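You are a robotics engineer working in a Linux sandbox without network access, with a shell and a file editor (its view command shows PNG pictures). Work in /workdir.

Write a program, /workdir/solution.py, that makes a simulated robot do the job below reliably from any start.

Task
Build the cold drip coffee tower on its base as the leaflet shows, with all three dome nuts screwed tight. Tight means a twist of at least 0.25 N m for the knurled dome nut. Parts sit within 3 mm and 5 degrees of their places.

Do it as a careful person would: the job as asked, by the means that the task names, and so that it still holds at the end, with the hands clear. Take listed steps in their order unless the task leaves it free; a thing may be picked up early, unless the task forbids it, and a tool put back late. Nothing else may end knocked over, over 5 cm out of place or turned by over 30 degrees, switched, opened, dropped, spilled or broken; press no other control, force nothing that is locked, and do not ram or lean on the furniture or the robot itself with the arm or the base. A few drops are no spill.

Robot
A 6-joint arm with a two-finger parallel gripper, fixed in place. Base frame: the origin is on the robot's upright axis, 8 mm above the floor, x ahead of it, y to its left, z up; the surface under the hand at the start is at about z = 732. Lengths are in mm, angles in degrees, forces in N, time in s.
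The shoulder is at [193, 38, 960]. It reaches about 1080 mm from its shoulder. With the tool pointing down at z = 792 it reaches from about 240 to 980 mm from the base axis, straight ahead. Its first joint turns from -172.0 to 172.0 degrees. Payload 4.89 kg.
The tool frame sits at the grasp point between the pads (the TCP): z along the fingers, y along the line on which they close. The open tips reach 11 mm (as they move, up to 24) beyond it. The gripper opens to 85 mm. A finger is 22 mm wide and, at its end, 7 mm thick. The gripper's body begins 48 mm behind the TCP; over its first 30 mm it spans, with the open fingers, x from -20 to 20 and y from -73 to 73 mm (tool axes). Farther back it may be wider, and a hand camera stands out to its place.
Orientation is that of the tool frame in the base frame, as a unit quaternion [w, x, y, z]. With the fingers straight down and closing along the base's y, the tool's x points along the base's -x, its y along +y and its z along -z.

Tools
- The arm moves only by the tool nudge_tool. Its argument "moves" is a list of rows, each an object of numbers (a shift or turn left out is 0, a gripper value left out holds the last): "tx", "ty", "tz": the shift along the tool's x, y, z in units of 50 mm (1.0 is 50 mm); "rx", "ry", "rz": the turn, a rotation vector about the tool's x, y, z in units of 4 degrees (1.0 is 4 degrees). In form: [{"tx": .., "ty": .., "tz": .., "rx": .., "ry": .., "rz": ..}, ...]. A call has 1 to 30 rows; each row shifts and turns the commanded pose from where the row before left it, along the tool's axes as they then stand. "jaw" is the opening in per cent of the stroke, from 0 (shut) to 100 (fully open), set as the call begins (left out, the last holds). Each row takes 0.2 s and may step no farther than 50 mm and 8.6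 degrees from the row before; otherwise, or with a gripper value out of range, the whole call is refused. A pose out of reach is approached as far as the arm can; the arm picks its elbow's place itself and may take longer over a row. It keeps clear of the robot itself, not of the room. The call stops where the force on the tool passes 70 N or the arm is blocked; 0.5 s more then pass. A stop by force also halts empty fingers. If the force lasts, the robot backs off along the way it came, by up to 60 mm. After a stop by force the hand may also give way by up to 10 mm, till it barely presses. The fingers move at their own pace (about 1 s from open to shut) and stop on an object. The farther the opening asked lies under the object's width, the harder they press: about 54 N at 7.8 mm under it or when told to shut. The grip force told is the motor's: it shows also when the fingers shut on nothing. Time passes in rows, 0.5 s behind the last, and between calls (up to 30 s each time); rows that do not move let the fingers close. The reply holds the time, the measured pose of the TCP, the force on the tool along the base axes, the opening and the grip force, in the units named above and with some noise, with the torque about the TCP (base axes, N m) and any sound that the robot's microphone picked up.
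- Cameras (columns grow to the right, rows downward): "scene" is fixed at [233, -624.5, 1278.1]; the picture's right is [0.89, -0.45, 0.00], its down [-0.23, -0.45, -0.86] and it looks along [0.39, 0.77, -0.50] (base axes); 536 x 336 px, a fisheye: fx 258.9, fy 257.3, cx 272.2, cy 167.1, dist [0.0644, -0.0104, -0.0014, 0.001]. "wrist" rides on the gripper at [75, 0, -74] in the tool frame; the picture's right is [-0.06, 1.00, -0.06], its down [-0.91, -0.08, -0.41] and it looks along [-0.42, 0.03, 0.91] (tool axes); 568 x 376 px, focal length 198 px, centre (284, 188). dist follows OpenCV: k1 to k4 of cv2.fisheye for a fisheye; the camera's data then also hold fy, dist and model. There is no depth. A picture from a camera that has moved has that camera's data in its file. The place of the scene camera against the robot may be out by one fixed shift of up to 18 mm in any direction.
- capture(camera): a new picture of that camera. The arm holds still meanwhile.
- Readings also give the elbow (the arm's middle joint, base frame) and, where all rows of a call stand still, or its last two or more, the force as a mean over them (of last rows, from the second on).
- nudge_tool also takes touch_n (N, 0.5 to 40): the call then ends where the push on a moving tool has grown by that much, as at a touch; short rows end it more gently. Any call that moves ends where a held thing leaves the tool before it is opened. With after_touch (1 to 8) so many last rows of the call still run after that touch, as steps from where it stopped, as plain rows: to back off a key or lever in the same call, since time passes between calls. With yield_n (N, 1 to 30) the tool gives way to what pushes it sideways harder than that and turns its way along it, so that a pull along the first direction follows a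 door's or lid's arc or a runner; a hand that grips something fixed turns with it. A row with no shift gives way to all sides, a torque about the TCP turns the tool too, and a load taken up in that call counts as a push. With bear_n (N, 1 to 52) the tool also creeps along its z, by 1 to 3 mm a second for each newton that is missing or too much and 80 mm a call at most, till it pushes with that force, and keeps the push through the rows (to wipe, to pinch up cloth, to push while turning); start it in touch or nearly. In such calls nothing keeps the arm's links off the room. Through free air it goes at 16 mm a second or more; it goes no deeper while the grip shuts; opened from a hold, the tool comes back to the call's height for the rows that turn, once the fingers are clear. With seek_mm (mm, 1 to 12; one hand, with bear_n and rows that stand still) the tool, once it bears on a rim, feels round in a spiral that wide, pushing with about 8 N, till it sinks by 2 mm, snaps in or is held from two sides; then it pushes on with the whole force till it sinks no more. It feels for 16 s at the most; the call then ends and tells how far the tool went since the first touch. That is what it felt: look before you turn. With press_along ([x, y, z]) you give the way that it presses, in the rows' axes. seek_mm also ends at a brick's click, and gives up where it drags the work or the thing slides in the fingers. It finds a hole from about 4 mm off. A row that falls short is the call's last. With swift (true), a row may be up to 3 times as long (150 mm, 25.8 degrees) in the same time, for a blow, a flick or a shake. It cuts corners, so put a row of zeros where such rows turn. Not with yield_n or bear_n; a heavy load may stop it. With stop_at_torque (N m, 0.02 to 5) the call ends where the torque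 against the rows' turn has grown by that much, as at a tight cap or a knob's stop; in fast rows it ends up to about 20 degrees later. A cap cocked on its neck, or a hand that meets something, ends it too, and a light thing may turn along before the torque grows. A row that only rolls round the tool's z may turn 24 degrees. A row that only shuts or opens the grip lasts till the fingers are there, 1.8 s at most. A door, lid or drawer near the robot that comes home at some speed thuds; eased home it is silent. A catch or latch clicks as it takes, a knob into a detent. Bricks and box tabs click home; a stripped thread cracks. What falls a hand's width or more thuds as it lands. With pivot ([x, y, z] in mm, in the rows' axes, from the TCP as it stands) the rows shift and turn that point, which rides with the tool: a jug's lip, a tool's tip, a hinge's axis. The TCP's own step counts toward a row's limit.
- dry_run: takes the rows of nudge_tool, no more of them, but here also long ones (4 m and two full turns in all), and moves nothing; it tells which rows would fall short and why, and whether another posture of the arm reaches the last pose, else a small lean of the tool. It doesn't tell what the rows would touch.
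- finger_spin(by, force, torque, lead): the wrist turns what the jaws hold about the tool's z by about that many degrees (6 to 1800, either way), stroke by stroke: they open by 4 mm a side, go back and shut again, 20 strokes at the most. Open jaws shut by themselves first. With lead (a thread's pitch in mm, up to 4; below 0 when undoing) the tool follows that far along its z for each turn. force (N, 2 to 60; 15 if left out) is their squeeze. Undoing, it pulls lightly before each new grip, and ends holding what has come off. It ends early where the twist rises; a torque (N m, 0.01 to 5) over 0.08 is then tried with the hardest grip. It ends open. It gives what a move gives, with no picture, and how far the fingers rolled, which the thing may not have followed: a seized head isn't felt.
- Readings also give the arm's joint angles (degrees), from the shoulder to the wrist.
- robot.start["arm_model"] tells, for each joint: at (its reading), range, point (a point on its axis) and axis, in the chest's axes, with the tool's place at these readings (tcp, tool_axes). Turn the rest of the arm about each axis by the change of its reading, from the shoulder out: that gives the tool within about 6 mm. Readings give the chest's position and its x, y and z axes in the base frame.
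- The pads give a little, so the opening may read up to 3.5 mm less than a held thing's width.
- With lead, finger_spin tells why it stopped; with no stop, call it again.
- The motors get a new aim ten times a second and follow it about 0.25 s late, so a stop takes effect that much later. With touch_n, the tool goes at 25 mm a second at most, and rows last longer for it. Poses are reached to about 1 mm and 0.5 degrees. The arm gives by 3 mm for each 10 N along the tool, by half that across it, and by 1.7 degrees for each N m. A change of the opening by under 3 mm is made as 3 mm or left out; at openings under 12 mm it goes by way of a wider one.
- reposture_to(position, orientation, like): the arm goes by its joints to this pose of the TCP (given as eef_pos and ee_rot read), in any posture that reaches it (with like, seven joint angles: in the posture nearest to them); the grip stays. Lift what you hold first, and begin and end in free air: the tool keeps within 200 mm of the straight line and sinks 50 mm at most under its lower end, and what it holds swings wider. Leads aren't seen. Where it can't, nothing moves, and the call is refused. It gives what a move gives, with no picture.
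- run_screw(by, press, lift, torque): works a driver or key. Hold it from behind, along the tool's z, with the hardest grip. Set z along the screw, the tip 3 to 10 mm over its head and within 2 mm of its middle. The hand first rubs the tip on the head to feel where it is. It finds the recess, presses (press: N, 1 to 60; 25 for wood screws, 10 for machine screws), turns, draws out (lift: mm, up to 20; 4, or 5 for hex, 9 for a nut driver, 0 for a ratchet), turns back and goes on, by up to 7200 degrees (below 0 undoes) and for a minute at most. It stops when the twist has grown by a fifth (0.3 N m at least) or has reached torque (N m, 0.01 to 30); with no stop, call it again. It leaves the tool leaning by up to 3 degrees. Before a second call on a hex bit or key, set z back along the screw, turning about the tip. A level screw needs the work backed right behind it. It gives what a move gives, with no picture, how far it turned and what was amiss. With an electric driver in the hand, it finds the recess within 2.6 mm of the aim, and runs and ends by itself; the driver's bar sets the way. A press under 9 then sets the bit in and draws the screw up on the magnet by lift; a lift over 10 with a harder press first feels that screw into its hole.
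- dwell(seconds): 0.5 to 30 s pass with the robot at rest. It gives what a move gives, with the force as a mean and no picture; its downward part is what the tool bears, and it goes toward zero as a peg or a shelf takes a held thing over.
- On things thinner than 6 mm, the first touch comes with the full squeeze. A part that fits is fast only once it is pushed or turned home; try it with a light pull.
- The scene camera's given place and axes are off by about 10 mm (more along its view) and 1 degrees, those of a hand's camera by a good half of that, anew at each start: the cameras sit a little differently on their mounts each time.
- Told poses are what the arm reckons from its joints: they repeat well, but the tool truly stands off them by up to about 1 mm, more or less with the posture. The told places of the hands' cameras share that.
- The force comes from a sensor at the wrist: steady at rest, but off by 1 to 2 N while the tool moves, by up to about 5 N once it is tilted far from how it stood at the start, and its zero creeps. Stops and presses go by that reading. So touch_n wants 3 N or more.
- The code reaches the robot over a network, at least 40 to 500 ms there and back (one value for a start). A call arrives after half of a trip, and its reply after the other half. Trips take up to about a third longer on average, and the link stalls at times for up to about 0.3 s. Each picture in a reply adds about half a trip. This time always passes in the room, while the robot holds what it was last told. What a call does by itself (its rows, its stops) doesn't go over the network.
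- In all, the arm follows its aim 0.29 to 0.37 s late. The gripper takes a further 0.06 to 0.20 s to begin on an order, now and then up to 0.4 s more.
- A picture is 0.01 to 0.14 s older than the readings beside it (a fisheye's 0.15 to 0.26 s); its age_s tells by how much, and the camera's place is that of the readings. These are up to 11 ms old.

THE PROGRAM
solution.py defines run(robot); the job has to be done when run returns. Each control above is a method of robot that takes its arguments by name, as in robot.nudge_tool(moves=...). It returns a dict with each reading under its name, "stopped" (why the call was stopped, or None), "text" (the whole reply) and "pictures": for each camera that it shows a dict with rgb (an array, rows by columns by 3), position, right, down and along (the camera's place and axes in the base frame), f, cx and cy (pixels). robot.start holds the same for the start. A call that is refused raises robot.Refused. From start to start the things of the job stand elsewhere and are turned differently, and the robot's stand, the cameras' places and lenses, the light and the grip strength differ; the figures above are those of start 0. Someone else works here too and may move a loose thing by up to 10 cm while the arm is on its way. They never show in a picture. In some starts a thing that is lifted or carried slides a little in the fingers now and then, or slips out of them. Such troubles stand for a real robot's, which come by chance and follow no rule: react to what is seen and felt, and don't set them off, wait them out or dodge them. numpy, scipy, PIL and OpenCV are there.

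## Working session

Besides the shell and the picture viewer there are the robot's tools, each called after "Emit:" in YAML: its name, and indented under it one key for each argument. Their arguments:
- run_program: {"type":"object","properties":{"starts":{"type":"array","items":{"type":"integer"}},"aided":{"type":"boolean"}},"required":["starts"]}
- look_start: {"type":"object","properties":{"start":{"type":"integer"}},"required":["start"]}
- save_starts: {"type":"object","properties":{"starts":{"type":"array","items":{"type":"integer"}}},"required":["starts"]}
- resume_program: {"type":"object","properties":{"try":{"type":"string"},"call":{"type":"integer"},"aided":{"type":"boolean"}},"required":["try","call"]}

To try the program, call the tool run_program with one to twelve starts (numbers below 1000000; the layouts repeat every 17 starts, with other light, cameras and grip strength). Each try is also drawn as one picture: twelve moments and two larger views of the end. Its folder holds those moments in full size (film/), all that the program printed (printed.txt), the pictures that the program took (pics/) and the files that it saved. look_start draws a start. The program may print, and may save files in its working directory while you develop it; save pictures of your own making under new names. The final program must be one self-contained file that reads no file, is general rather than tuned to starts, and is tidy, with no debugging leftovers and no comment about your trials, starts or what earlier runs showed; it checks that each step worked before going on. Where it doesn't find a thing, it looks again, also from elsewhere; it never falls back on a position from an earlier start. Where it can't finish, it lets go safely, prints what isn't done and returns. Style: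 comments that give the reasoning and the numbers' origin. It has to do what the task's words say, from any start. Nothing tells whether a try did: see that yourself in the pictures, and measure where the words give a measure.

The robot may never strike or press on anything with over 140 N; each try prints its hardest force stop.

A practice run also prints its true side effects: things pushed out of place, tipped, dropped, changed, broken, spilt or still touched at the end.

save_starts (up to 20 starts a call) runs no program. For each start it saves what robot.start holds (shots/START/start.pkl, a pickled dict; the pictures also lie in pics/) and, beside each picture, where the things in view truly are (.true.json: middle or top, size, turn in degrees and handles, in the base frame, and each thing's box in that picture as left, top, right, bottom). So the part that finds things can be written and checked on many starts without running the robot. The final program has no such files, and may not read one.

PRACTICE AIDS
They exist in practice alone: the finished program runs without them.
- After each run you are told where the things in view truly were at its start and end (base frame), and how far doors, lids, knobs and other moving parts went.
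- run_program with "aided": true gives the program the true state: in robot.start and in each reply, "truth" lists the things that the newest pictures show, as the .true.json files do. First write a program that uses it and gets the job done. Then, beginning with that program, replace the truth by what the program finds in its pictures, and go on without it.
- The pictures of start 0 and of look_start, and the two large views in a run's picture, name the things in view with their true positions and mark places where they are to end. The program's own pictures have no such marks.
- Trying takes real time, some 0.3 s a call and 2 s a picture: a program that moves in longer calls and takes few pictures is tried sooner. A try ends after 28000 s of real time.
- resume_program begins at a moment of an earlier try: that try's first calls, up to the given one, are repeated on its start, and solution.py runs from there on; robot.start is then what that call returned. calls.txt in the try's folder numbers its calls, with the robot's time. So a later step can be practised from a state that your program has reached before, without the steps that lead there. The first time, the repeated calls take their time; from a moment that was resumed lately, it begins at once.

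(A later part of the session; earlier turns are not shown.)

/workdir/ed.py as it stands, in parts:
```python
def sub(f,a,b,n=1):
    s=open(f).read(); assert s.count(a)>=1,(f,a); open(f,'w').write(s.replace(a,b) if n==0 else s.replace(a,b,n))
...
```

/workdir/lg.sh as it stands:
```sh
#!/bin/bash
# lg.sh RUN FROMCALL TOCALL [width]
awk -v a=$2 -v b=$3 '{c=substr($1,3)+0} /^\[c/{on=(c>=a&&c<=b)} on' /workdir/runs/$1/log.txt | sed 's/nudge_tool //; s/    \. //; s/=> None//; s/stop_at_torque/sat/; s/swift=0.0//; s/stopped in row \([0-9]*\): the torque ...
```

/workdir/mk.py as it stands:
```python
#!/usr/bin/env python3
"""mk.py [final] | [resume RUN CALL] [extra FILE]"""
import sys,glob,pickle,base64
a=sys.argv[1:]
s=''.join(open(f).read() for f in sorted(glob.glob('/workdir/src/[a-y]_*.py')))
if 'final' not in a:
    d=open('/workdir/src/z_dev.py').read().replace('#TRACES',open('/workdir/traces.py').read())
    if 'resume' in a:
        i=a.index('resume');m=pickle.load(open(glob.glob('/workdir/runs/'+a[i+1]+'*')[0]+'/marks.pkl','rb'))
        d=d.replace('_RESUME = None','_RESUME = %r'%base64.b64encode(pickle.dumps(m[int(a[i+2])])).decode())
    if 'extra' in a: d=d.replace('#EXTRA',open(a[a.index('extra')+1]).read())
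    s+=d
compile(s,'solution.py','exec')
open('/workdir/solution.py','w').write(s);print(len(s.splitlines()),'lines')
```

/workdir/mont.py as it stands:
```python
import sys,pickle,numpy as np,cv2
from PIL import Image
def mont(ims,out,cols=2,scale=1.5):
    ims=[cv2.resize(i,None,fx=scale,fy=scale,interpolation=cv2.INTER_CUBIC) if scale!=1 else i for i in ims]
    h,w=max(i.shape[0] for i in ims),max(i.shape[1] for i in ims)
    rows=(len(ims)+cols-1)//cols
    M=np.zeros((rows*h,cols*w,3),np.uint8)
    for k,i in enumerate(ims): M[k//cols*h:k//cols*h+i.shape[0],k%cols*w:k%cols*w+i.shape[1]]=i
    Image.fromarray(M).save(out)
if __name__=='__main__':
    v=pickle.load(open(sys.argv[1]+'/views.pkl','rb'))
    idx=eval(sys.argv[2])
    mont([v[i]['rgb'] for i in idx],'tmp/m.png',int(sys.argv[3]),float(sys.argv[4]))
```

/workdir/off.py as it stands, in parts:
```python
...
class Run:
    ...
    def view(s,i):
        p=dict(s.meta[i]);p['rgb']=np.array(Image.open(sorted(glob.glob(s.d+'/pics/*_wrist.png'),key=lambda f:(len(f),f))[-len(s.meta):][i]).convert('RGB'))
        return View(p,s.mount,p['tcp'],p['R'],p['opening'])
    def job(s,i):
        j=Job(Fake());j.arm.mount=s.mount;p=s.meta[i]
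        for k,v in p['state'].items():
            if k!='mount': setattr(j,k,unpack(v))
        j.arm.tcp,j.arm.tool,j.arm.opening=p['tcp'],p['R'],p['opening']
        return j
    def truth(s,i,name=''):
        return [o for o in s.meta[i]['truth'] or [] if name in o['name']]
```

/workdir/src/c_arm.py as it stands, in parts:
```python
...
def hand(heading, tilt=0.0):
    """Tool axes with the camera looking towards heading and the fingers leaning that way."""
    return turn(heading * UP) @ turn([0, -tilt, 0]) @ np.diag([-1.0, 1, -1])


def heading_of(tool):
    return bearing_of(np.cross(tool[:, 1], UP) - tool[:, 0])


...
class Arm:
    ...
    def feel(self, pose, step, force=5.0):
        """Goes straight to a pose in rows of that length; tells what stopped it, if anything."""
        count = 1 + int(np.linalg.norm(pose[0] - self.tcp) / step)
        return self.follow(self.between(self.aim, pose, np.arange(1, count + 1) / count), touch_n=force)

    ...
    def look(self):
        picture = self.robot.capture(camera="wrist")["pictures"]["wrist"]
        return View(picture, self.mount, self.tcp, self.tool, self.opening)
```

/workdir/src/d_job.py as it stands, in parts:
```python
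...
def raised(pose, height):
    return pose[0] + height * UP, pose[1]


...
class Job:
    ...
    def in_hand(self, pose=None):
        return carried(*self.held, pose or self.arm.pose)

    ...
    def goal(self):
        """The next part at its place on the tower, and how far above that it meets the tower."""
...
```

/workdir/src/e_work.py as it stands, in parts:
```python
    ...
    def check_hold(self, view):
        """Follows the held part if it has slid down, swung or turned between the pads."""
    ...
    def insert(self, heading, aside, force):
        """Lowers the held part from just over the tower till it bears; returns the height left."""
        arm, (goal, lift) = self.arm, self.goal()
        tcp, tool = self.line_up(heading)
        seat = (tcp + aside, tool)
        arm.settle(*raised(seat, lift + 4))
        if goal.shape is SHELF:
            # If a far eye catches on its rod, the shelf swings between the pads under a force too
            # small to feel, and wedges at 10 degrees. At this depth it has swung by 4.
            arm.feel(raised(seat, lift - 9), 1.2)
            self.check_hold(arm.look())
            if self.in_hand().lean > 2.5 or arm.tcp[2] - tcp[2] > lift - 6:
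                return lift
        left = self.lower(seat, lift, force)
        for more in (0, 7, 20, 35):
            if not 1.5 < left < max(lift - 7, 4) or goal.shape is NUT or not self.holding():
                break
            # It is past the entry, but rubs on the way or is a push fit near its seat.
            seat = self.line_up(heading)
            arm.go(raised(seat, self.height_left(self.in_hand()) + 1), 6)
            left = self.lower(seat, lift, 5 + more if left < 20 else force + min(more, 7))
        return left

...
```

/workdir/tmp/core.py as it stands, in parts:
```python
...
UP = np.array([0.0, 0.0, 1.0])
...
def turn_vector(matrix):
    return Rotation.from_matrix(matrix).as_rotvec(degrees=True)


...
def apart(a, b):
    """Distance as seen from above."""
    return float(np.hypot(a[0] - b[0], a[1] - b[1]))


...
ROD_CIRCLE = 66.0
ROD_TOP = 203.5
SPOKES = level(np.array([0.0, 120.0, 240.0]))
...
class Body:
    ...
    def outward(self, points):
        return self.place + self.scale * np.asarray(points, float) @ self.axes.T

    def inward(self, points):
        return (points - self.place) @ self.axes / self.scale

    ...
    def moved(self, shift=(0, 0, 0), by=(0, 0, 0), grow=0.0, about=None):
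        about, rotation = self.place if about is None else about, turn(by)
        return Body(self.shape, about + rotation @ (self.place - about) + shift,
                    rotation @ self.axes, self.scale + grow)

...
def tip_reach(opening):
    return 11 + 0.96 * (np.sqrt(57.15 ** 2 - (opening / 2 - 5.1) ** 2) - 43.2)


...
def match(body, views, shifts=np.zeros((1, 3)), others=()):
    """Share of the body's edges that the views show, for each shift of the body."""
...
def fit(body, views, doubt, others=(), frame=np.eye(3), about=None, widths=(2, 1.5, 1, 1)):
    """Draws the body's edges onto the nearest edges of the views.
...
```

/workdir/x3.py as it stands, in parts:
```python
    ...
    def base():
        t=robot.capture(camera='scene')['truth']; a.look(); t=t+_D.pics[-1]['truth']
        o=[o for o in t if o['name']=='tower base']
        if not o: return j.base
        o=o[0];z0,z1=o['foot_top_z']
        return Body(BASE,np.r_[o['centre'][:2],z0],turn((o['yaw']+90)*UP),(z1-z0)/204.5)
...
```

```bash
cd /workdir && cat src/b_vision.py; sed -n 288,335p src/d_job.py
```

```text
# --------------------------------------------------------------------------
# The hand's outline. The fingers are four-bar links, 57 mm long from a pivot
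# 12.7 mm off the middle and 80 mm behind the TCP, which gives the data sheet's
# tips: 11 mm beyond the TCP when open, 24 mm when shut.
# --------------------------------------------------------------------------

CAMERA = np.array([75.0, 0.0, -74.0])


def tip_reach(opening):
    return 11 + 0.96 * (np.sqrt(57.15 ** 2 - (opening / 2 - 5.1) ** 2) - 43.2)


def hand_bars(opening):
    """The hand as bars in the tool frame: (end, end, half thickness, half width in x)."""
    tip, half = tip_reach(opening), opening / 2
    joint = (half + 7.6, tip - 47.5)
    elbow = (joint[0] + 17.5, joint[1] - 7)
    crank = (np.interp(opening, [0, 21, 51, 85], [58, 61, 64, 64]), -67 - 0.27 * opening)
    sides = [((half + 3.5, tip), (half + 3.5, tip - 38), 3.5, 11),
             ((half + 9, tip - 6), (half + 9, tip - 44), 4.5, 8),
             ((joint[0], joint[1] + 6), (12.7, -85), 6, 19.5),
             (joint, (elbow[0] + 4, elbow[1]), 6, 13.5),
             (elbow, (crank[0], crank[1] - 6), 6, 13.5),
             ((12, -50), (12, -110), 14, 20), ((32, -70), (32, -110), 12, 20)]
    return [(np.array([0, side * a[0], a[1]]), np.array([0, side * b[0], b[1]]), thick, wide)
            for side in (-1, 1) for a, b, thick, wide in sides]


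def bar_points(a, b, thick, wide, spacing):
    """Points on a bar's faces."""
    across = unit(np.cross(b - a, [1.0, 0, 0]))
    spans = (np.linalg.norm(b - a), 2 * thick, 2 * wide)
    grid = np.stack(np.meshgrid(*[np.linspace(-1, 1, 2 + int(s / spacing)) for s in spans]), -1)
    grid = grid[np.abs(grid).max(-1) == 1]
    return (a + b) / 2 + grid @ np.array([(b - a) / 2, thick * across, [wide, 0, 0]])


@functools.cache
def hand_points(opening):
    """The whole hand, with the camera on +x, the box on -x and the wrist behind."""
    blocks = [((88, 0, -88), (88, 0, -125), 18, 22), ((52, 0, -108), (52, 0, -135), 10, 15),
              ((-46, 0, -88), (-46, 0, -128), 18, 11)]
    bars = hand_bars(opening) + [(np.array(a, float), np.array(b, float), t, w)
                                 for a, b, t, w in blocks]
    wrist = [39 * level(np.arange(0, 360, 10.0)) - z * UP for z in range(108, 200, 15)]
    return np.vstack([bar_points(*bar, 6) for bar in bars] + wrist)


# --------------------------------------------------------------------------
# Pictures
# --------------------------------------------------------------------------

def packed(values):
    """Values up to 128 in 16 bits, which halves the memory that a picture takes."""
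    return np.clip(np.round(256 * values), -32767, 32767).astype(np.int16)


def unpacked(values):
    return values * np.float32(1 / 256)


class Mount:
    """How the wrist camera truly sits: a shift and a turn in its told axes."""

    def __init__(self):
        self.error = np.zeros(6)
        self.known = False


class View:
    """One wrist picture with the tool's pose and opening at that moment."""

    def __init__(self, picture, mount, tcp, tool, opening):
        self.rgb, self.f, self.mount = picture["rgb"], picture["f"], mount
        self.tcp, self.tool, self.opening = tcp, tool, opening
        # cx, cy count from the picture's corner; pixel indices from its first pixel's middle.
        self.centre = np.array([picture["cx"], picture["cy"]]) - 0.5
        axes = np.array([picture[k] for k in ("right", "down", "along")], float).T
        self.told_axes = Rotation.from_matrix(axes).as_matrix()
        self.told_eye = np.array(picture["position"], float)
        # Colour slopes relative to the local brightness, in units of the picture's own
        # grain, so that neither the light nor the camera's noise sets a threshold.
        smooth = cv2.GaussianBlur(self.rgb.astype(np.float32), (0, 0), 0.6)
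        light = np.sqrt(cv2.GaussianBlur(smooth.mean(2), (0, 0), 4) + 15)[..., None]
        dx, dy = cv2.Scharr(smooth, -1, 1, 0) / light, cv2.Scharr(smooth, -1, 0, 1) / light
        grain = np.median(np.sqrt((dx ** 2 + dy ** 2).sum(2)))
        self.dx, self.dy = packed(dx / grain), packed(dy / grain)
        self.apply_mount()

    def apply_mount(self):
        self.eye = self.told_eye + self.told_axes @ self.mount.error[:3]
        self.axes = self.told_axes @ turn(self.mount.error[3:])
        self.level = None
        covered = np.zeros(self.rgb.shape[:2], np.uint8)
        for bar in hand_bars(self.opening):
            corners = self.pixels(self.tcp + bar_points(*bar, 1e3) @ self.tool.T)
            cv2.fillConvexPoly(covered, cv2.convexHull(corners.round().astype(np.int32)), 1)
        margin = 7 if self.mount.known else 31
        self.free = cv2.dilate(covered, np.ones((margin, margin), np.uint8)) == 0
        self.free[:3] = self.free[-3:] = self.free[:, :3] = self.free[:, -3:] = False

    def pixels(self, points):
        local = (points - self.eye) @ self.axes
        return self.centre + self.f * local[..., :2] / np.maximum(local[..., 2:], 5.0)

    def shows(self, pixels):
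        """Whether pixels lie in the picture and off the fingers."""
        at = np.clip(pixels.round(), 0, np.array(self.free.shape[::-1]) - 1).astype(int)
        return self.free[at[..., 1], at[..., 0]]

    def slopes(self, pixels, normals):
        """Strength of the colour slope across and along lines, for rows of pixels."""
        at = pixels.astype(np.float32)
        dx, dy = (unpacked(cv2.remap(d, at, None, cv2.INTER_LINEAR)) for d in (self.dx, self.dy))
        nx, ny = normals[..., :1].astype(np.float32), normals[..., 1:].astype(np.float32)
        across, along = dx * nx + dy * ny, dx * ny - dy * nx
        return (np.sqrt(np.einsum("...i,...i", across, across)),
                np.sqrt(np.einsum("...i,...i", along, along)))

    def level_edges(self):
        """Per pixel: the edge there, taken as level, by the cosine and sine of twice its
        bearing (times its worth), and whether the pixel shows the room at all."""
        if self.level is None:
            dx, dy = unpacked(self.dx), unpacked(self.dy)
            xx, yy, xy = (dx * dx).sum(2), (dy * dy).sum(2), (dx * dy).sum(2)
            angle, power = 0.5 * np.arctan2(2 * xy, xx - yy), np.hypot(2 * xy, xx - yy)
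            v, u = np.indices(angle.shape)
            nx, ny = np.cos(angle), np.sin(angle)
            nz = -(nx * (u - self.centre[0]) + ny * (v - self.centre[1])) / self.f
            normal = np.dstack([nx, ny, nz]) @ self.axes.T
            twice = 2 * np.arctan2(normal[..., 1], normal[..., 0])
            worth = power / (power + 5) * self.free
            self.level = packed(np.dstack([worth * np.cos(twice), worth * np.sin(twice), self.free]))
        return unpacked(self.level)

    def edges_of(self, body, others=()):
        """The body's visible edge points, and their normals in the picture."""
        points, tangents = body.shape.outline(body.inward(self.eye))
        points, tangents = body.outward(points), tangents @ body.axes.T
        pixels = self.pixels(points)
        seen = self.shows(pixels)
        for other in others:
            seen &= ~hidden(other.inward(points), other.inward(self.eye), other.shape.bulk)
        run = unit(self.pixels(points + 0.1 * tangents) - pixels)
        return points[seen], (run[:, ::-1] * [1, -1])[seen], seen.mean()


def edge_worth(across, along):
    """0 to 1: how surely there is an edge in the expected direction. It saturates early,
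    so that the faint rims of glass count nearly as much as those of dark wood."""
    clean = np.maximum(across - 1.5 * along, 0) ** 2
    return clean / (clean + 3.0)


def match(body, views, shifts=np.zeros((1, 3)), others=()):
    """Share of the body's edges that the views show, for each shift of the body."""
    total, count = np.zeros(len(shifts)), 0.0
    for view in views:
        points, normals, share = view.edges_of(body, others)
        if len(points) < 25:
            continue
        step = 1 + len(points) // max(60000 // len(shifts), 90)
        points, normals = points[::step], normals[::step]
        weight = share / np.sum((view.eye - body.middle) ** 2)
        worth = edge_worth(*view.slopes(view.pixels(points + shifts[:, None]), normals))
        total += weight * worth.mean(1)
        count += weight
    return total / count if count else total


def slide(body, views, span, step, others=(), ways=np.eye(3)[:2]):
    """The body at its best match on a grid of shifts in a plane, and that match."""
    ticks = np.arange(-span, span + step / 2, step)
    shifts = np.stack(np.meshgrid(ticks, ticks), -1).reshape(-1, 2) @ ways
    scores = match(body, views, shifts, others)
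    return body.moved(shifts[scores.argmax()]), scores.max()


def fit(body, views, doubt, others=(), frame=np.eye(3), about=None, widths=(2, 1.5, 1, 1)):
    """Draws the body's edges onto the nearest edges of the views.

    doubt holds how far off the body may be: three shifts and three turns (about
    a point, in the axes of frame) and the scale; a zero pins that freedom.
    widths are the search widths in pixels, round by round.
    """
    doubt = np.array(doubt, float)
    free = np.flatnonzero(doubt)
    change = np.zeros(7)

    def changed(x):
        return body.moved(frame @ x[:3], frame @ x[3:6], x[6], about)

    for width in widths:
        now = changed(change)
        nudged = [changed(change + 1e-3 * np.eye(7)[k]) for k in free]
        offsets = np.arange(-2 * width - 0.5, 2 * width + 0.6, 0.5)
        rates, gaps, worths = [], [], []
        for view in views:
            points, normals, _ = view.edges_of(now, others)
            if len(points) < 10:
                continue
            pixels, rows = view.pixels(points), np.arange(len(points))
            across, along = view.slopes(pixels[:, None] + offsets[:, None] * normals[:, None],
                                        normals[:, None])
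            across = cv2.GaussianBlur(across, (3, 1), 0)
            before, here, after = across[:, :-2], across[:, 1:-1], across[:, 2:]
            worth = edge_worth(here, along[:, 1:-1]) * ((here >= before) & (here > after))
            best = (worth * np.exp(-0.5 * (offsets[1:-1] / width) ** 2)).argmax(1)
            a, b, c = before[rows, best], here[rows, best], after[rows, best]
            gaps.append(offsets[1:-1][best] + 0.25 * (c - a) / np.maximum(2 * b - a - c, 1e-6))
            worths.append(worth[rows, best])
            local = now.inward(points)
            rates.append(np.stack([((view.pixels(n.outward(local)) - pixels) * normals).sum(1)
                                   for n in nudged], 1) / 1e-3)
        if not gaps:
            break
        rate, gap, worth = np.vstack(rates), np.concatenate(gaps), np.concatenate(worths)
        step = np.zeros(len(free))
        for _ in range(6):
            weight = worth / (1 + ((gap - rate @ step) / (0.4 * width)) ** 2)
            step = np.linalg.solve(rate.T @ (rate * weight[:, None]) + np.diag(doubt[free] ** -2),
                                   rate.T @ (weight * gap) - change[free] / doubt[free] ** 2)
        change[free] += step
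    return changed(change)


def feature_tracks(views):
    """Spots that show in three views or more: (view, track, direction in the camera)."""
    sift = cv2.SIFT_create(contrastThreshold=0.015, enable_precise_upscale=True)
    spots = []
    for view in views:
        keys, looks = sift.detectAndCompute(cv2.cvtColor(view.rgb, cv2.COLOR_RGB2GRAY),
                                            view.free.astype(np.uint8))
        small = [i for i, key in enumerate(keys) if key.size < 8]  # large blobs have no sharp place
        flat = (np.array([keys[i].pt for i in small]).reshape(-1, 2) - view.centre) / view.f
        spots.append((np.c_[flat, np.ones(len(flat))], looks[small] if small else None))
    parent = {}

    def root(spot):
        while parent.setdefault(spot, spot) != spot:
            spot = parent[spot]
        return spot

    for i, j in itertools.combinations(range(len(views)), 2):
        if min(len(spots[i][0]), len(spots[j][0])) < 8:
            continue
        pairs = [a for a, b in cv2.BFMatcher().knnMatch(spots[i][1], spots[j][1], 2)
                 if a.distance < 0.7 * b.distance]
        for pair in pairs if len(pairs) >= 8 else ():
            a, b = spots[i][0][pair.queryIdx], spots[j][0][pair.trainIdx]
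            normal = unit(np.cross(views[i].axes @ a, views[j].axes @ b))
            # Rays to one spot miss each other by no more than twice the mount's error.
            if abs(normal @ (views[j].eye - views[i].eye)) < (2 if views[i].mount.known else 22):
                parent[root((i, *a))] = root((j, *b))
    tracks = {}
    for spot in list(parent):
        tracks.setdefault(root(spot), []).append(spot)
    sound = [t for t in tracks.values() if 3 <= len(t) == len({spot[0] for spot in t})]
    rows = np.array([(k, *spot) for k, track in enumerate(sound) for spot in track]).reshape(-1, 5)
    return rows[:, 1].astype(int), rows[:, 0].astype(int), rows[:, 2:]


def room_spots(views, calibrate=False):
    """The well-seen spots in the room. To calibrate, the mount's error is adjusted till the
    rays to each spot meet; that needs views with large turns and tilts between them."""
    mount = views[0].mount
    seen_in, track, direction = feature_tracks(views)
    if len(track) < 60:
        return np.zeros((0, 3))
    told_axes = np.array([v.told_axes for v in views])[seen_in]
    told_eyes = np.array([v.told_eye for v in views])[seen_in]

    def triangulate(error):
        axes, eyes = told_axes @ turn(error[3:]), told_eyes + told_axes @ error[:3]
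        rays = unit(np.einsum("nij,nj->ni", axes, direction))
        weight = np.ones(len(rays))
        for _ in range(2):
            off_ray = (np.eye(3) - rays[:, :, None] * rays[:, None]) * weight[:, None, None]
            a, b = np.zeros((track.max() + 1, 3, 3)), np.zeros((track.max() + 1, 3, 1))
            np.add.at(a, track, off_ray)
            np.add.at(b, track, off_ray @ eyes[..., None])
            spots = np.linalg.solve(a + 1e-12 * np.eye(3), b)[track, :, 0]
            local = np.einsum("nji,nj->ni", axes, spots - eyes)
            weight = (300 / np.maximum(np.linalg.norm(local, axis=1), 50)) ** 2
        return spots, views[0].f * (local[:, :2] / np.maximum(local[:, 2:], 20) - direction[:, :2])

    good = np.ones(len(track), bool)
    for limit in (3, 1.5, 1) if mount.known else (9, 3, 1.5):
        if calibrate:
            mount.error = least_squares(lambda e: triangulate(e)[1][good].ravel(), mount.error,
                                        loss="cauchy", f_scale=limit / 3, max_nfev=12).x
        spots, misses = triangulate(mount.error)
        worst = np.zeros(track.max() + 1)
        np.maximum.at(worst, track, np.linalg.norm(misses, axis=1))
        good = worst[track] < limit
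        if good.sum() < 30:
            return np.zeros((0, 3))
    mount.known = True
    for view in views:
        view.apply_mount()
    return np.unique(spots[good & (np.bincount(track)[track] > 3)], axis=0)


class Chart:
    """A level grid over the bench, on which the edges of all views are laid together."""

    def __init__(self, views, centre, span, step):
        self.views, self.step = views, step
        self.corner = np.array(centre[:2]) - span
        self.size = int(2 * span / step) + 1
        self.fields = {}

    def laid(self, view, image, z, how=cv2.INTER_LINEAR):
        lens = np.array([[view.f, 0, view.centre[0]], [0, view.f, view.centre[1]], [0, 0, 1]])
        grid = np.c_[self.step * np.eye(3)[:, :2], np.r_[self.corner, z] - view.eye]
        return cv2.warpPerspective(image, lens @ view.axes.T @ grid, (self.size, self.size),
                                   flags=how | cv2.WARP_INVERSE_MAP)

    def field(self, z):
        """Edges at one height, as the cosine and sine of twice their direction. Edges that
        truly lie at this height add up over the views; all others blur out."""
        if z not in self.fields:
            total = np.zeros((3, self.size, self.size), np.float32)
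            ticks = np.arange(self.size, dtype=np.float32) * self.step
            for view in self.views:
                x, y, h = (np.r_[self.corner, z] - view.eye).astype(np.float32)
                nearness = h * h / ((ticks + x) ** 2 + (ticks[:, None] + y) ** 2 + h * h) ** 2
                total += self.laid(view, view.level_edges(), z).transpose(2, 0, 1) * nearness
            self.fields[z] = packed(total[:2] / (total[2] + 0.1 * total[2].max()))
        return unpacked(self.fields[z])

    def rings(self, rims):
        """For each grid point, how well level circles (x, y, r, z) about it show."""
        score, length = 0, 0
        for z in np.unique(rims[:, 3]):
            here = rims[rims[:, 3] == z]
            half = int((np.hypot(here[:, 0], here[:, 1]) + here[:, 2]).max() / self.step) + 3
            gy, gx = np.mgrid[-half:half + 1, -half:half + 1] * self.step
            kernel = 0
            for x, y, r, _ in here:
                out = gx - x + 1j * (gy - y)
                band = np.exp(-((np.abs(out) - r) / self.step) ** 2)
                kernel, length = kernel + band * np.exp(2j * np.angle(out)), length + band.sum()
            for part, plane in zip((kernel.real, kernel.imag), self.field(z)):
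                score = score + cv2.filter2D(plane, -1, part.astype(np.float32),
                                             borderType=cv2.BORDER_CONSTANT)
        return score / length

    def contrast(self, z):
        """For each grid point, its log colour in most views against that of the bench round it."""
        layers = np.sort([self.laid(v, v.rgb * v.free[..., None], z, cv2.INTER_NEAREST) for v in self.views], 0)
        middle = (len(layers) - 1 + (layers == 0).sum(0)) // 2  # of those that show the point
        photo = np.take_along_axis(layers, middle[None], 0)[0]
        bare = cv2.medianBlur(photo, 2 * int(70 / self.step) + 1)  # wider than any solid part
        contrast = np.log((photo + np.float32(8)) / (bare + np.float32(8))) * (photo > 0) * (bare > 0)
        return self.blurred(contrast, 4)

    def blots(self, z):
        """That contrast as one number: under 0.1 for wood grain, about 0.5 for glass, else 1."""
        return np.minimum(np.linalg.norm(self.contrast(z), axis=2) / 0.3, 1)

    def haze(self, z):
        """About 0.5 where the wood looks greyer (by 0.13 or more, behind glass), but not much
        darker or lighter, over a patch some 55 mm wide."""
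        red, green, blue = self.contrast(z).transpose(2, 0, 1)
        grey, solid = np.clip((blue - red) / 0.12, 0, 1), np.float32(abs(green) > 0.35)
        return self.blurred(grey, 12) - self.blurred(grey, 30) - 2 * self.blurred(solid, 20)

    def blurred(self, values, width):
        return cv2.GaussianBlur(values, (0, 0), width / self.step)

    def clear_of(self, bodies, margin):
        """Which grid points lie off these bodies."""
        clear = np.ones((self.size, self.size), np.uint8)
        for x, y, radius, _ in np.vstack([body.posts() for body in bodies]):
            cv2.circle(clear, self.index((x, y))[::-1], int((radius + margin) / self.step), 0, -1)
        return clear

    def index(self, spot):
        column, row = np.clip((spot[:2] - self.corner) / self.step, 0, self.size - 1)
        return round(row), round(column)

    def peaks(self, score, count, spacing):
        window = np.ones((2 * int(spacing / self.step) + 1,) * 2, np.uint8)
        at = np.argwhere((score == cv2.dilate(score, window)) & (score > 0))
        at = at[np.argsort(-score[tuple(at.T)])[:count]]
        return self.corner + self.step * at[:, ::-1]
            if score < 0.6:  # the base scores 1 to 2, other round things under 0.5
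                continue
            views += self.bench_views(centre) + self.base_views(centre)
            if min(len(room_spots(views, calibrate=True)) for _ in range(2)) < 20:
                continue
            base = self.measure_base(views[-8:], centre)
            if match(base, views[-8:])[0] > 0.5:
                # The farthest rod first, so that the camera never hangs over a finished one.
                self.rods = np.array(sorted(ROD_CIRCLE * SPOKES, reverse=True,
                                            key=lambda rod: apart(base.outward(rod), self.arm.shoulder)))
                self.base = self.first_base = base
                self.bench_tone = np.median(tones(base, views, 100, 0), (0, 1))
                self.grey_tone = np.median(tones(base, views, 48, 12), (0, 1))
                return views
        raise Setback("the base is not to be seen")

    def survey(self, spread):
        """Finds the base, and returns pictures of all that lies round it."""
        if self.base is None:
            return self.find_base()
        views = self.bench_views(self.base.place, spread) + self.base_views(self.base.place)
        if not self.recheck_base(views[-8:], 200):
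            raise Setback("the base is no longer to be seen")
        return views

    def merit(self, body, views):
        """How well the body's edges match, less what speaks against its material."""
        views = best_views(views, body.middle, 8)
        # In one or two views, there are chance matches.
        merit = match(body, views, others=[self.base] + self.built)[0] * min(len(views) / 3, 1)
        r, z, bounds = MATERIALS[body.shape]
        seen = tones(body, views, r, z)
        if len(seen) and body.lean < 45:
            tone = np.median(seen, (0, 1))
            red, green, blue = tone - self.grey_tone
            looks = np.array([(tone - self.bench_tone).mean(), red - green, green - blue,
                              np.median(seen.mean(2).std(1))])
            merit -= np.abs(looks - np.clip(looks, *np.transpose(bounds))) @ [0.5, 2, 1, 2]
        # A kit lies round its own base; the neighbours' parts begin some 350 mm off.
        return merit - max(apart(body.place, self.base.place) - 350, 0) / 1000

    def standing(self, shape, chart):
        """The upright parts of one shape that there seem to be, the likeliest first."""
        bench, scale, found = self.base.place[2], self.base.scale, []
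        rims = scale * shape.rims[(shape.rims[:, 3] > 2) & (shape.rims[:, 2] > 4)
                                  & ~shape.rims[:, :2].any(1)]
        rims[:, 3] = bench + 3 * np.round(rims[:, 3] / 3)  # so that shapes share their fields
        rings = chart.rings(rims)
```

```bash
cd /workdir && cat x6.py; cat traces.py; ./lg.sh 036_start73 0 60 230
```

```text
def _run(robot):
    job = Job(robot)
    class G: width = job.arm.opening; tilt = 45
    goal = job.goal()[0]
    tilt = np.degrees(np.arccos(-job.arm.tool[2, 2]))
    cands = [pitching_pose(*job.held, goal.moved(by=a * UP)) for a in (0, 120, 240)]
    pose = min(cands, key=lambda p: job.grip_cost(p, job.arm.opening + 8, 38, job.posts()))
    errs = [0, 1.3, -1.4]
    lu = Job.line_up
    def bad(self, heading):
        tcp, tool = lu(self, heading)
        e = errs.pop(0) if errs else 0
        pad = tcp + 18 * tool[:, 2]
        return pad + turn(e * UP) @ (tcp - pad), turn(e * UP) @ tool
    Job.line_up = bad
    print(job.put(G, heading_of(pose[1])))
    job.let_go(job.in_hand())
    print(_show(job.on_tower(heading_of(pose[1]), tilt)))
_trace('survey', lambda j, a, r: '\n  base ' + _show(j.base) + ' k%.3f mount %s' % (j.base.scale, j.arm.mount.error))
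_trace('find_parts', lambda j, a, r: ''.join('\n  ' + _show(b) for b in j.loose), False)
_trace('plan', args=False)
_trace('locate', args=False)
_trace('take', lambda j, a, r: _show(a[1]), False)
_trace('check_hold', lambda j, a, r: _show(j.in_hand()) + ' m%.2f' % match(j.in_hand(), [a[0]])[0] + ' intool %s' % ((j.in_hand().place - j.arm.tcp) @ j.arm.tool).round(1), False)
_trace('recheck_base', lambda j, a, r: _show(j.base) + ' m%.2f' % match(j.base, a[0], others=j.built + ([j.in_hand()] if j.held else []))[0], False)
_trace('lower', args=False)
_trace('insert')
_trace('as_gripped')
_trace('on_tower', lambda j, a, r: ' rel %s off %s' % (j.base.inward(r.place), r.place - j.goal()[0].place) if r else '', False)
for _n in ('put', 'add_part', 'set_down', 'back_off', 'tighten', 'plan_tow', 'screw_down', 'tow', 'identify', 'seek_lost', 'forget_gone'): _trace(_n, args=False)
for _n in ('make_way', 'set_aside'): _trace(_n)
_ps = plainly_seen
def plainly_seen(body, score, on_tower=False):
    _log('seen?', _show(body), 'm%.2f' % score); return _ps(body, score, on_tower)
[c0 p-1 t0] MARK put 0 built 8
[c1 p-1 t591] moves=22 -> [751.7 -70.7 1009.5] F [0.9 2.3 -0.3] T [-0.23 0.17 -0.23] o 24.4 39.6 
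[c2 p0 t591] check_hold shelf@[829.62 -61.63 981.71] lean0.8 yaw68.54 err[0.9 1. 0.7] tilt1 m0.78 intool [-34.6 17.5 73.6]
[c2 p0 t591] recheck_base => True base@[830.69 -62.18 748.95] lean0.0 yaw68.86 err[ 0.7 -0.2 -0.1] tilt0 m0.71
[c3 p0 t594] moves=3 -> [751.8 -70.7 994.4] F [0.5 2.3 -0.2] T [-0.23 0.12 -0.23] o 24.4 40.1 
[c4 p1 t594] check_hold shelf@[829.9 -61.74 967.07] lean0.4 yaw68.50 err[1.1 0.9 0.1] tilt0 m0.75 intool [-34.6 17.5 73.6]
[c4 p1 t594] recheck_base => True base@[830.79 -62.27 749. ] lean0.0 yaw68.96 err[ 0.8 -0.3 -0. ] tilt0 m0.81
[c5 p1 t596] moves=3 -> [752.3 -71.8 988.4] F [0.1 2.5 0.2] T [-0.24 0.11 -0.24] o 24.4 39.6 
[c6 p1 t599] moves=12 touch_n=5.0 -> [752.7 -72.1 976.1] F [-0.2 2.5 -0.4] T [-0.26 0.05 -0.25] o 24.4 40.0 
[c7 p2 t599] check_hold shelf@[829.93 -61.84 948.72] lean3.3 yaw68.93 err[ 0.2 0.5 -0.3] tilt0 m0.77 intool [-33.8 16.6 73.5]
[c7 p2 t599] insert (-6.15 [0. 0. 0.] 5) => 26.45 
[c8 p2 t603] moves=8 -> [752.9 -71.8 995.3] F [0.3 2.1 -1.1] T [-0.24 0.03 -0.2] o 24.4 39.8 
[c9 p3 t603] check_hold shelf@[830.13 -61.54 967.92] lean3.3 yaw68.93 err[ 0.4 0.8 -1.1] tilt0 m0.73 intool [-33.8 16.6 73.5]
[c9 p3 t603] recheck_base => True base@[830.85 -62.45 748.93] lean0.0 yaw68.87 err[ 0.8 -0.4 -0.1] tilt0 m0.79
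[c10 p3 t605] moves=3 -> [752.5 -71.7 984.9] F [0.4 2.3 0.3] T [-0.21 0.16 -0.23] o 22.8 40.1 
[c11 p3 t608] moves=12 touch_n=5.0 -> [752.6 -71.7 971.7] F [0.5 2.3 -0.2] T [-0.21 0.14 -0.22] o 22.8 39.4 
[c12 p4 t608] check_hold shelf@[831.71 -78.04 942.6 ] lean2.8 yaw55.48 err[-0.2 0.1 2.6] tilt3 m0.79 intool [-30.2 2.7 78.9]
[c12 p4 t608] insert (-6.15 [0. 0. 0.] 5) => 26.45 
[c13 p4 t612] moves=9 -> [752.8 -72.0 996.8] F [0.6 2.2 -1.3] T [-0.21 0.01 -0.24] o 22.8 39.4 
[c14 p5 t612] check_hold shelf@[831.91 -78.34 967.7 ] lean2.8 yaw55.48 err[ 0. -0.2 2.7] tilt3 m0.81 intool [-30.2 2.7 78.9]
[c14 p5 t612] recheck_base => True base@[830.87 -62.3 749.04] lean0.0 yaw68.73 err[ 0.9 -0.3 0. ] tilt0 m0.80
[c15 p5 t615] moves=5 -> [752.8 -75.3 987.1] F [0.4 2.4 0.1] T [-0.24 0.15 -0.25] o 22.8 39.4 
[c16 p5 t617] moves=3 -> [752.8 -75.2 987.1] F [0.3 2.6 0.1] T [-0.25 0.15 -0.27] o 22.8 39.4 
[c17 p5 t620] moves=12 touch_n=5.0 -> [751.9 -74.8 974.4] F [0.1 2.8 0.3] T [-0.24 0.15 -0.26] o 22.8 39.3 
[c18 p6 t620] check_hold shelf@[831.53 -62.49 948.86] lean0.3 yaw68.71 err[-0.2 0.9 0.9] tilt0 m0.73 intool [-30.2 2.7 78.9]
[c19 p6 t622] moves=5 touch_n=5.0 -> [751.9 -74.2 965.5] F [-0.3 2.7 -0.4] T [-0.25 0.03 -0.31] o 22.8 39.8 TOUCH 5
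[c19 p6 t622] lower => 8.92 
[c20 p7 t622] check_hold shelf@[831.51 -61.9 939.89] lean0.3 yaw68.70 err[-0.2 0.5 -0.1] tilt0 m0.70 intool [-30.2 2.7 78.9]
[c20 p7 t622] recheck_base => True base@[830.65 -62.51 749.15] lean0.0 yaw68.85 err[0.6 0.5 0.1] tilt0 m0.83
[c21 p7 t624] moves=3 -> [751.6 -75.0 966.5] F [-0.2 3.5 -0.1] T [-0.2 0.06 -0.24] o 22.8 40.0 
[c22 p7 t626] moves=3 touch_n=5.0 -> [750.9 -75.2 960.5] F [0.5 3.4 0.4] T [-0.24 0.12 -0.26] o 22.8 39.9 
[c23 p7 t628] moves=10 touch_n=5.0 -> [751.0 -75.0 957.1] F [0.5 2.6 1.4] T [-0.23 0.13 -0.25] o 22.8 39.9 TOUCH 8
[c23 p7 t628] lower => 0.41 
[c23 p7 t628] insert (-6.15 [1.3 0. 0. ] 5) => 0.41 
[c23 p7 t628] put => True 
[c24 p7 t630] moves=2 jaw=37.37 -> [751.0 -75.0 957.2] F [0.2 2.4 0.8] T [-0.23 0.12 -0.25] o 32.0 0.2 
[c25 p7 t632] moves=5 -> [750.9 -75.4 985.8] F [0.0 2.2 0.1] T [-0.2 0.02 -0.23] o 32.0 0.0 
[c26 p7 t636] moves=16 -> [830.2 -62.2 999.5] F [0.1 0.0 -0.1] T [0.0 0.0 0.01] o 32.0 0.1 
[c28 p8 t641] moves=15 -> [813.5 -60.9 1002.8] F [0.1 2.7 0.2] T [-0.27 0.04 -0.27] o 32.0 0.1 
[c29 p9 t641] recheck_base => True base@[830.03 -62.23 749.16] lean0.1 yaw68.85 err[0. 0.8 0.2] tilt0 m0.58
[c29 p9 t641] seen? shelf@[829.59 -63.04 931.34] lean0.1 yaw69.08 err[-0.1 0.3 -0.7] tilt0 m0.61
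[c29 p9 t641] on_tower => shelf@[829.59 -63.04 931.34] lean0.1 yaw69.08 err[-0.1 0.3 -0.7] tilt0 rel [ -0.73 0.13 177.67] off [-0.4 -0.65 -0.03]
```

```bash
cd /workdir && ./lg.sh 035_start73 0 60 200; grep -n "MARK put" runs/034_start73/log.txt | head -12; cat t44.py
```

```text
[c0 p-1 t0] MARK put 0 built 8
[c1 p-1 t591] moves=22 -> [752.7 -70.5 1009.0] F [0.7 2.3 -0.4] T [-0.24 0.13 -0.23] o 24.4 40.0 
[c2 p0 t591] check_hold shelf@[830.71 -61.61 981.66] lean0.7 yaw68.27 err[1. 0. 0.7] tilt1 m0.77 intool [-34.8 17.4 73.5]
[c2 p0 t591] recheck_base => True base@[830.73 -62.45 748.98] lean0.0 yaw68.87 err[ 0.7 -0.4 -0. ] tilt0 m0.69
[c3 p0 t594] moves=3 -> [752.4 -71.4 993.7] F [0.0 2.3 -0.7] T [-0.24 0.02 -0.23] o 24.4 40.1 
[c4 p1 t594] check_hold shelf@[830.5 -61.91 966.83] lean0.4 yaw68.74 err[ 0.8 0.4 -0.2] tilt0 m0.73 intool [-34.8 17.4 73.5]
[c4 p1 t594] recheck_base => True base@[830.79 -62.28 748.94] lean0.0 yaw68.83 err[ 0.8 -0.3 -0.1] tilt0 m0.82
[c5 p1 t596] moves=3 -> [752.5 -71.6 988.8] F [0.4 2.1 -0.1] T [-0.2 0.13 -0.2] o 24.4 40.1 
[c6 p1 t598] moves=3 -> [752.5 -71.9 987.7] F [0.2 2.2 -0.1] T [-0.23 0.11 -0.2] o 24.4 39.8 
[c7 p1 t601] moves=12 touch_n=5.0 -> [752.8 -71.8 975.6] F [0.3 2.4 0.4] T [-0.24 0.15 -0.23] o 24.4 39.6 
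[c8 p2 t601] check_hold shelf@[831.08 -62.54 949.17] lean0.1 yaw68.66 err[ 1.4 -0.2 0.2] tilt0 m0.74 intool [-34.8 17.4 73.5]
[c9 p2 t603] moves=5 touch_n=5.0 -> [753.0 -71.8 962.4] F [0.4 2.0 0.2] T [-0.2 0.14 -0.18] o 24.4 40.1 
[c10 p2 t606] moves=11 touch_n=5.0 -> [752.8 -71.4 958.1] F [0.9 2.3 1.1] T [-0.26 0.09 -0.19] o 24.4 40.0 TOUCH 9
[c10 p2 t606] lower => 0.42 
[c10 p2 t606] insert (-6.15 [0. 0. 0.] 5) => 0.42 
[c10 p2 t606] put => True 
[c11 p2 t608] moves=2 jaw=39.25 -> [752.8 -71.7 958.1] F [0.5 1.9 0.1] T [-0.2 0.07 -0.18] o 33.2 0.0 
[c12 p2 t610] moves=5 -> [752.7 -71.9 978.3] F [0.4 2.4 -0.1] T [-0.25 0.03 -0.23] o 33.2 0.1 
[c13 p2 t614] moves=18 -> [830.3 -62.3 999.4] F [0.3 0.0 -0.3] T [-0.01 0.02 0.01] o 33.2 0.1 
[c15 p3 t619] moves=15 -> [814.1 -60.5 1002.4] F [0.5 2.2 0.1] T [-0.24 0.06 -0.21] o 33.2 0.1 
[c16 p4 t619] recheck_base => True base@[829.82 -62.3 749.04] lean0.0 yaw68.71 err[-0.2 -0.3 0. ] tilt0 m0.56
[c16 p4 t619] seen? shelf@[829.2 -62.29 931.4 ] lean0.1 yaw68.51 err[-0.5 0.1 -0.6] tilt0 m0.60
[c16 p4 t619] on_tower => shelf@[829.2 -62.29 931.4 ] lean0.1 yaw68.51 err[-0.5 0.1 -0.6] tilt0 rel [ -0.17 0.53 177.85] off [-0.57 0.03 0.15]
57:[c54 p25 t140] MARK put 54 built 0
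95:[c80 p34 t195] MARK put 80 built 1
133:[c107 p43 t251] MARK put 107 built 2
173:[c136 p52 t308] MARK put 136 built 3
207:[c160 p59 t359] MARK put 160 built 4
248:[c188 p68 t417] MARK put 188 built 5
286:[c214 p77 t472] MARK put 214 built 6
323:[c240 p86 t526] MARK put 240 built 7
362:[c268 p95 t585] MARK put 268 built 8
572:[c468 p185 t1069] MARK put 468 built 9
713:[c589 p198 t1339] MARK put 589 built 10
795:[c655 p209 t1504] MARK put 655 built 11
import glob,re,sys,numpy as np,collections
np.set_printoptions(suppress=True,precision=2,linewidth=200)
R=collections.defaultdict(list)
def err(l): return np.array([float(x) for x in re.search(r'err\[(.*?)\]',l)[1].split()])
for d in sorted(sum([glob.glob('runs/'+p+'*') for p in sys.argv[1:]],[])):
    try: L=open(d+'/log.txt').read().split('\n')
    except: continue
    g=None
    for i,l in enumerate(L):
        m=re.search(r'\] take  => True grip\(h(\S+) t(\S+) w(\S+)\)',l)
        if m:
            g=[float(x) for x in m.groups()]; n=0
            loc=[x for x in L[max(i-16,0):i] if '] locate' in x and 'err' in x]
        if g and '] check_hold' in l and 'err' in l and 'recheck_base' in L[i+1] and 'err' in L[i+1] and len(loc)>=2:
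            n+=1
            if n==2:
                name=re.search(r'None (.*?)@',l)[1]
                p=np.array([float(x) for x in re.search(r'@\[(.*?)\]',l)[1].split()])
                t=np.array(eval(re.search(r'-> (\[.*?\])',L[i-1])[1]))
                u=(p-t)[:2]; u/=np.linalg.norm(u)+1e-9; v=np.array([-u[1],u[0]])
                h=np.array([np.cos(np.radians(g[0])),np.sin(np.radians(g[0]))])
                e,b=err(l),err(L[i+1])
                if name=='shelf' and abs(e).max()<6: R[('eye' if g[2]>20 else 'ring', 0 if abs(g[1])<15 else 20*np.sign(g[1]) if abs(g[1])<33 else 40*np.sign(g[1]))].append([err(loc[-2])[:2]@h,e[:2]@u,b[:2]@u,(e-b)[:2]@u,(e-b)[:2]@v])
                g=None
for k,v in sorted(R.items()): v=np.array(v); print(k,len(v),'mean',v.mean(0),'sd',v.std(0))
```

```bash
cd /workdir && cat > t50.py <<'E'
from off import *
r=Run('036_start73')
for i in (2,4,6):
    j=r.job(i);v=r.view(i);j.arm.reply=dict(gripper_force=40)
    arm=j.arm;body=j.in_hand()
    pads = arm.tcp + (tip_reach(arm.opening) - 5) * arm.tool[:, 2]
    frame, expected = hand(heading_of(arm.tool)), match(body, [v])[0]
    print(i,'expected',expected,[ (o['tilt'],o['yaw'],o['foot_top_z']) for o in r.truth(i,'shelf')])
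    drops = np.arange(-8, body.top - pads[2] + 8, 0.5)[:, None] * -UP
    turns = [(0, swing, 0) for swing in range(-30, 31, 2)]
    turns += itertools.product(range(-9, 10, 3), range(-9, 10, 3), range(-12, 13, 2))
    trials = []
    for angles in turns:
        turned = body.moved(by=frame @ angles, about=pads)
        scores = match(turned, [v], drops)
        trials.append((scores.max() - np.linalg.norm(angles) / 300, turned.moved(drops[scores.argmax()]),angles))
    trials.sort(key=lambda trial: -trial[0])
    for s,b,a in [(expected,body,0)]+trials[:6]:
        f=fit(b,[v],(1, 0.5, 1, 1, 1, 1, 0), frame=frame, about=pads)
        print('  %.2f'%s,a,'-> %.3f'%match(f,[v])[0],frame.T@turn_vector(f.axes@body.axes.T),frame.T@(f.place-body.place),'lean %.1f'%f.lean)
E
python3 t50.py
```

```text
2 expected 0.5920576453208923 [(0, 99.0, [949.0, 963.0]), (0, 99.0, [858.0, 870.0])]
  0.59 0 -> 0.694 [-0.29 -0.2   0.81] [-0.68 -0.94 -0.35] lean 0.2
  0.69 (0, 0, 2) -> 0.650 [-0.11 -0.21  2.34] [-0.9  -2.66 -0.3 ] lean 0.2
  0.66 (0, 0, 4) -> 0.652 [-0.13 -0.07  3.78] [-1.07 -4.25 -0.12] lean 0.1
  0.62 (-3, 3, 2) -> 0.651 [-3.46  2.93  1.36] [ 0.4  -0.56  2.34] lean 4.4
  0.59 (0, 3, 2) -> 0.769 [-1.45  3.04  1.22] [ 0.68 -0.91  0.49] lean 3.3
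  0.59 (0, 0, 0) -> 0.694 [-0.29 -0.2   0.81] [-0.68 -0.94 -0.35] lean 0.2
  0.59 (0, 0, 0) -> 0.694 [-0.29 -0.2   0.81] [-0.68 -0.94 -0.35] lean 0.2
4 expected 0.05869904160499573 [(3, 86.0, [940.0, 959.0]), (0, 99.0, [858.0, 870.0])]
  0.06 0 -> 0.413 [-0.62  1.28 -0.57] [0.3  0.79 3.29] lean 1.2
  0.68 (0, 3, 12) -> 0.792 [ 0.86  2.92 12.16] [ -1.52 -14.02   5.87] lean 2.8
  0.55 (0, 3, 10) -> 0.594 [0.83 2.99 9.54] [ -1.45 -10.87   5.98] lean 2.8
  0.55 (0, 3, 8) -> 0.608 [0.8  2.99 6.94] [-0.94 -7.83  5.99] lean 2.8
  0.51 (0, 3, 6) -> 0.562 [0.77 3.   5.37] [-0.71 -6.11  6.02] lean 2.8
  0.50 (3, 0, 12) -> 0.651 [ 2.8   1.37 12.09] [ -1.62 -14.29   4.17] lean 3.0
  0.49 (3, 0, 4) -> 0.607 [3.1  1.26 4.03] [-0.76 -5.15  4.43] lean 3.2
6 expected 0.7331362962722778 [(0, 99.0, [948.0, 962.0]), (0, 99.0, [858.0, 870.0])]
  0.73 0 -> 0.768 [-0.    0.04 -0.01] [-0.35 -0.05  0.23] lean 0.3
  0.73 (0, 0, 0) -> 0.768 [-0.    0.04 -0.01] [-0.35 -0.05  0.23] lean 0.3
  0.73 (0, 0, 0) -> 0.768 [-0.    0.04 -0.01] [-0.35 -0.05  0.23] lean 0.3
  0.59 (0, 0, -2) -> 0.618 [ 0.03  0.04 -1.36] [-0.37  1.33  0.24] lean 0.3
  0.56 (0, 0, -4) -> 0.575 [-0.01  0.08 -3.99] [-0.07  4.6   0.3 ] lean 0.3
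  0.55 (0, 3, 0) -> 0.487 [0.01 2.72 0.07] [ 0.39 -0.07 -1.16] lean 2.9
  0.53 (0, 2, 0) -> 0.586 [0.01 1.63 0.09] [ 0.26 -0.1  -0.45] lean 1.8
```

```bash
cd /workdir && cat ed.py && cp -r src tmp/src_036 && python3 - <<'E'
from ed import *
sub(E,'''            # small to feel, and wedges at 10 degrees. At this depth it has swung by 4.
            arm.feel(raised(seat, lift - 9), 1.2)
            self.check_hold(arm.look())
            if self.in_hand().lean > 2.5 or arm.tcp[2] - tcp[2] > lift - 6:
                return lift
''','''            # small to feel, and wedges at 10 degrees. At this depth it has swung by 5.
            arm.feel(raised(seat, lift - 10.5), 1.2)
            self.check_hold(arm.look())
            eyes = self.base.inward(self.in_hand().outward(ROD_CIRCLE * SPOKES))
            if eyes[:, 2].max() > ROD_TOP - 4.5 or apart(self.in_hand().place, goal.place) > 5:
                return lift
''')
E
./mk.py resume 034_start73 268 extra x6.py
```

```text
def sub(f,a,b,n=1):
    s=open(f).read(); assert s.count(a)>=1,(f,a); open(f,'w').write(s.replace(a,b) if n==0 else s.replace(a,b,n))
def cut(f,a,b,new):
    s=open(f).read(); i=s.index(a); j=s.index(b,i) if b else len(s); open(f,'w').write(s[:i]+new+s[j:])
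A,B,C,D,E='src/a_shapes.py','src/b_vision.py','src/c_arm.py','src/d_job.py','src/e_work.py'
1994 lines
```

Emit:
resume_program:
  try: "034_start73"
  call: 268
  aided: true

```text
start 73: the program ran to its end; ended at 618 s after 15 calls; force stops 0; side effects: none; picture: runs/037_start73/film.png
truly, at the start (base frame, mm): drip flask middle [764.0, -217.0, 783.0], turned -141.0 degrees; tower shelf middle [1045.0, 70.0, 755.0], turned 64.0 degrees; tower shelf middle [909.0, 196.0, 755.0], turned 43.0 degrees; coffee cylinder middle [552.0, -96.0, 778.0], turned 5.0 degrees; ceramic filter middle [685.0, -9.0, 787.0], turned -172.0 degrees; drip spreader middle [783.0, -321.0, 759.0], turned 124.0 degrees; tower pillar middle [673.0, -112.0, 780.0], turned -75.0 degrees; tower pillar middle [709.0, -153.0, 780.0], turned 96.0 degrees; tower pillar middle [709.0, 78.0, 780.0], turned -46.0 degrees; water vessel middle [608.0, -6.0, 788.0], turned -51.0 degrees; tower lid middle [668.0, -199.0, 764.0], turned -161.0 degrees; knurled dome nut middle [647.0, 46.0, 761.0], turned 90.0 degrees; knurled dome nut middle [732.0, 35.0, 761.0], turned 11.0 degrees; knurled dome nut middle [760.0, 140.0, 761.0], turned 42.0 degrees; filter lid middle [463.0, -225.0, 763.0], turned -89.0 degrees; filter cup middle [552.0, -362.0, 773.0], turned -106.0 degrees
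truly, at the end (base frame, mm): drip flask middle [829.0, -63.0, 797.0], turned -171.0 degrees; tower shelf middle [813.0, -66.0, 938.0], turned 98.0 degrees; tower shelf middle [814.0, -65.0, 864.0], turned 98.0 degrees; coffee cylinder middle [830.0, -62.0, 864.0], turned 29.0 degrees; ceramic filter middle [830.0, -62.0, 876.0], turned -178.0 degrees; drip spreader middle [830.0, -62.0, 896.0], turned 147.0 degrees; tower pillar middle [872.0, -116.0, 901.0], turned -71.0 degrees; tower pillar middle [763.0, -73.0, 901.0], turned 103.0 degrees; tower pillar middle [855.0, 0.0, 901.0], turned -46.0 degrees; water vessel middle [608.0, -6.0, 788.0], turned -51.0 degrees; tower lid middle [668.0, -199.0, 764.0], turned -161.0 degrees; knurled dome nut middle [647.0, 46.0, 761.0], turned 90.0 degrees; knurled dome nut middle [732.0, 35.0, 761.0], turned 11.0 degrees; knurled dome nut middle [760.0, 140.0, 761.0], turned 42.0 degrees; tower base middle [830.0, -63.0, 854.0], turned -142.0 degrees; drip tower leaflet middle [1083.0, -216.0, 886.0], turned -136.0 degrees
True
shelf@[829.37 -63.16 931.48] lean0.2 yaw68.03 err[-0.4  0.5 -0.5] tilt0
built 8 calls 15 pics 5 clock 618 cpu 3 MB 154
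```

```bash
cd /workdir && ./lg.sh 037_start73 0 60 200; sed -i 's/errs = \[0, 1.3, -1.4\]/errs = [0, 2.4, -2.2]/' x6.py && ./mk.py resume 034_start73 268 extra x6.py
```

```text
[c0 p-1 t0] MARK put 0 built 8
[c1 p-1 t591] moves=22 -> [751.7 -70.6 1009.5] F [0.7 2.2 -0.4] T [-0.22 0.14 -0.22] o 24.4 39.6 
[c2 p0 t591] check_hold shelf@[829.73 -61.93 981.99] lean0.8 yaw68.20 err[1. 0.7 1. ] tilt1 m0.79 intool [-34.7 17.3 73.6]
[c2 p0 t591] recheck_base => True base@[830.75 -62.28 748.97] lean0.0 yaw68.86 err[ 0.7 -0.3 -0. ] tilt0 m0.68
[c3 p0 t594] moves=3 -> [751.7 -70.9 994.5] F [0.1 2.4 -0.8] T [-0.25 0.02 -0.24] o 24.4 40.1 
[c4 p1 t594] check_hold shelf@[829.85 -61.46 967.59] lean0.4 yaw69.03 err[ 1.1 -0.1 0.6] tilt0 m0.73 intool [-34.7 17.3 73.6]
[c4 p1 t594] recheck_base => True base@[830.7 -62.16 748.94] lean0.0 yaw68.88 err[ 0.7 -0.2 -0.1] tilt0 m0.81
[c5 p1 t596] moves=3 -> [752.1 -72.0 988.4] F [0.5 2.1 0.0] T [-0.21 0.14 -0.19] o 24.4 39.6 
[c6 p1 t600] moves=14 touch_n=5.0 -> [753.1 -71.9 973.2] F [2.6 3.7 -0.2] T [-0.2 0.09 0.01] o 24.0 39.7 
[c7 p2 t600] check_hold shelf@[830.68 -61.42 942.15] lean5.7 yaw68.36 err[0.9 1.2 1.2] tilt2 m0.82 intool [-31.3 15.9 76.5]
[c8 p2 t602] moves=4 touch_n=5.0 -> [752.6 -71.4 961.2] F [2.4 3.0 -0.1] T [-0.19 0.05 0.03] o 24.0 39.6 
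[c9 p2 t605] moves=10 touch_n=5.0 -> [753.0 -71.5 958.0] F [1.8 2.6 0.7] T [-0.17 0.1 -0.02] o 24.0 40.1 TOUCH 8
[c9 p2 t605] lower => 0.21 
[c9 p2 t605] insert (-6.15 [0. 0. 0.] 5) => 0.21 
[c9 p2 t605] put => True 
[c10 p2 t606] moves=2 jaw=38.78 -> [752.0 -71.6 958.0] F [0.7 2.0 0.1] T [-0.21 0.09 -0.18] o 33.2 0.0 
[c11 p2 t608] moves=5 -> [752.1 -71.7 978.3] F [0.5 2.7 -0.2] T [-0.28 0.03 -0.27] o 33.2 0.1 
[c12 p2 t613] moves=17 -> [830.3 -63.0 1000.1] F [0.4 -0.7 -0.2] T [0.09 0.05 0.0] o 33.2 0.1 
[c14 p3 t618] moves=17 -> [813.6 -60.1 1003.5] F [0.8 2.1 0.2] T [-0.21 0.12 -0.2] o 33.2 0.1 
[c15 p4 t618] recheck_base => True base@[829.72 -62.73 749.08] lean0.0 yaw68.35 err[-0.3 0.3 0.1] tilt0 m0.57
[c15 p4 t618] seen? shelf@[829.37 -63.16 931.48] lean0.2 yaw68.03 err[-0.4 0.5 -0.5] tilt0 m0.62
[c15 p4 t618] on_tower => shelf@[829.37 -63.16 931.48] lean0.2 yaw68.03 err[-0.4 0.5 -0.5] tilt0 rel [ -0.47 0.18 177.9 ] off [-0.35 -0.38 0.2 ]
1994 lines
```

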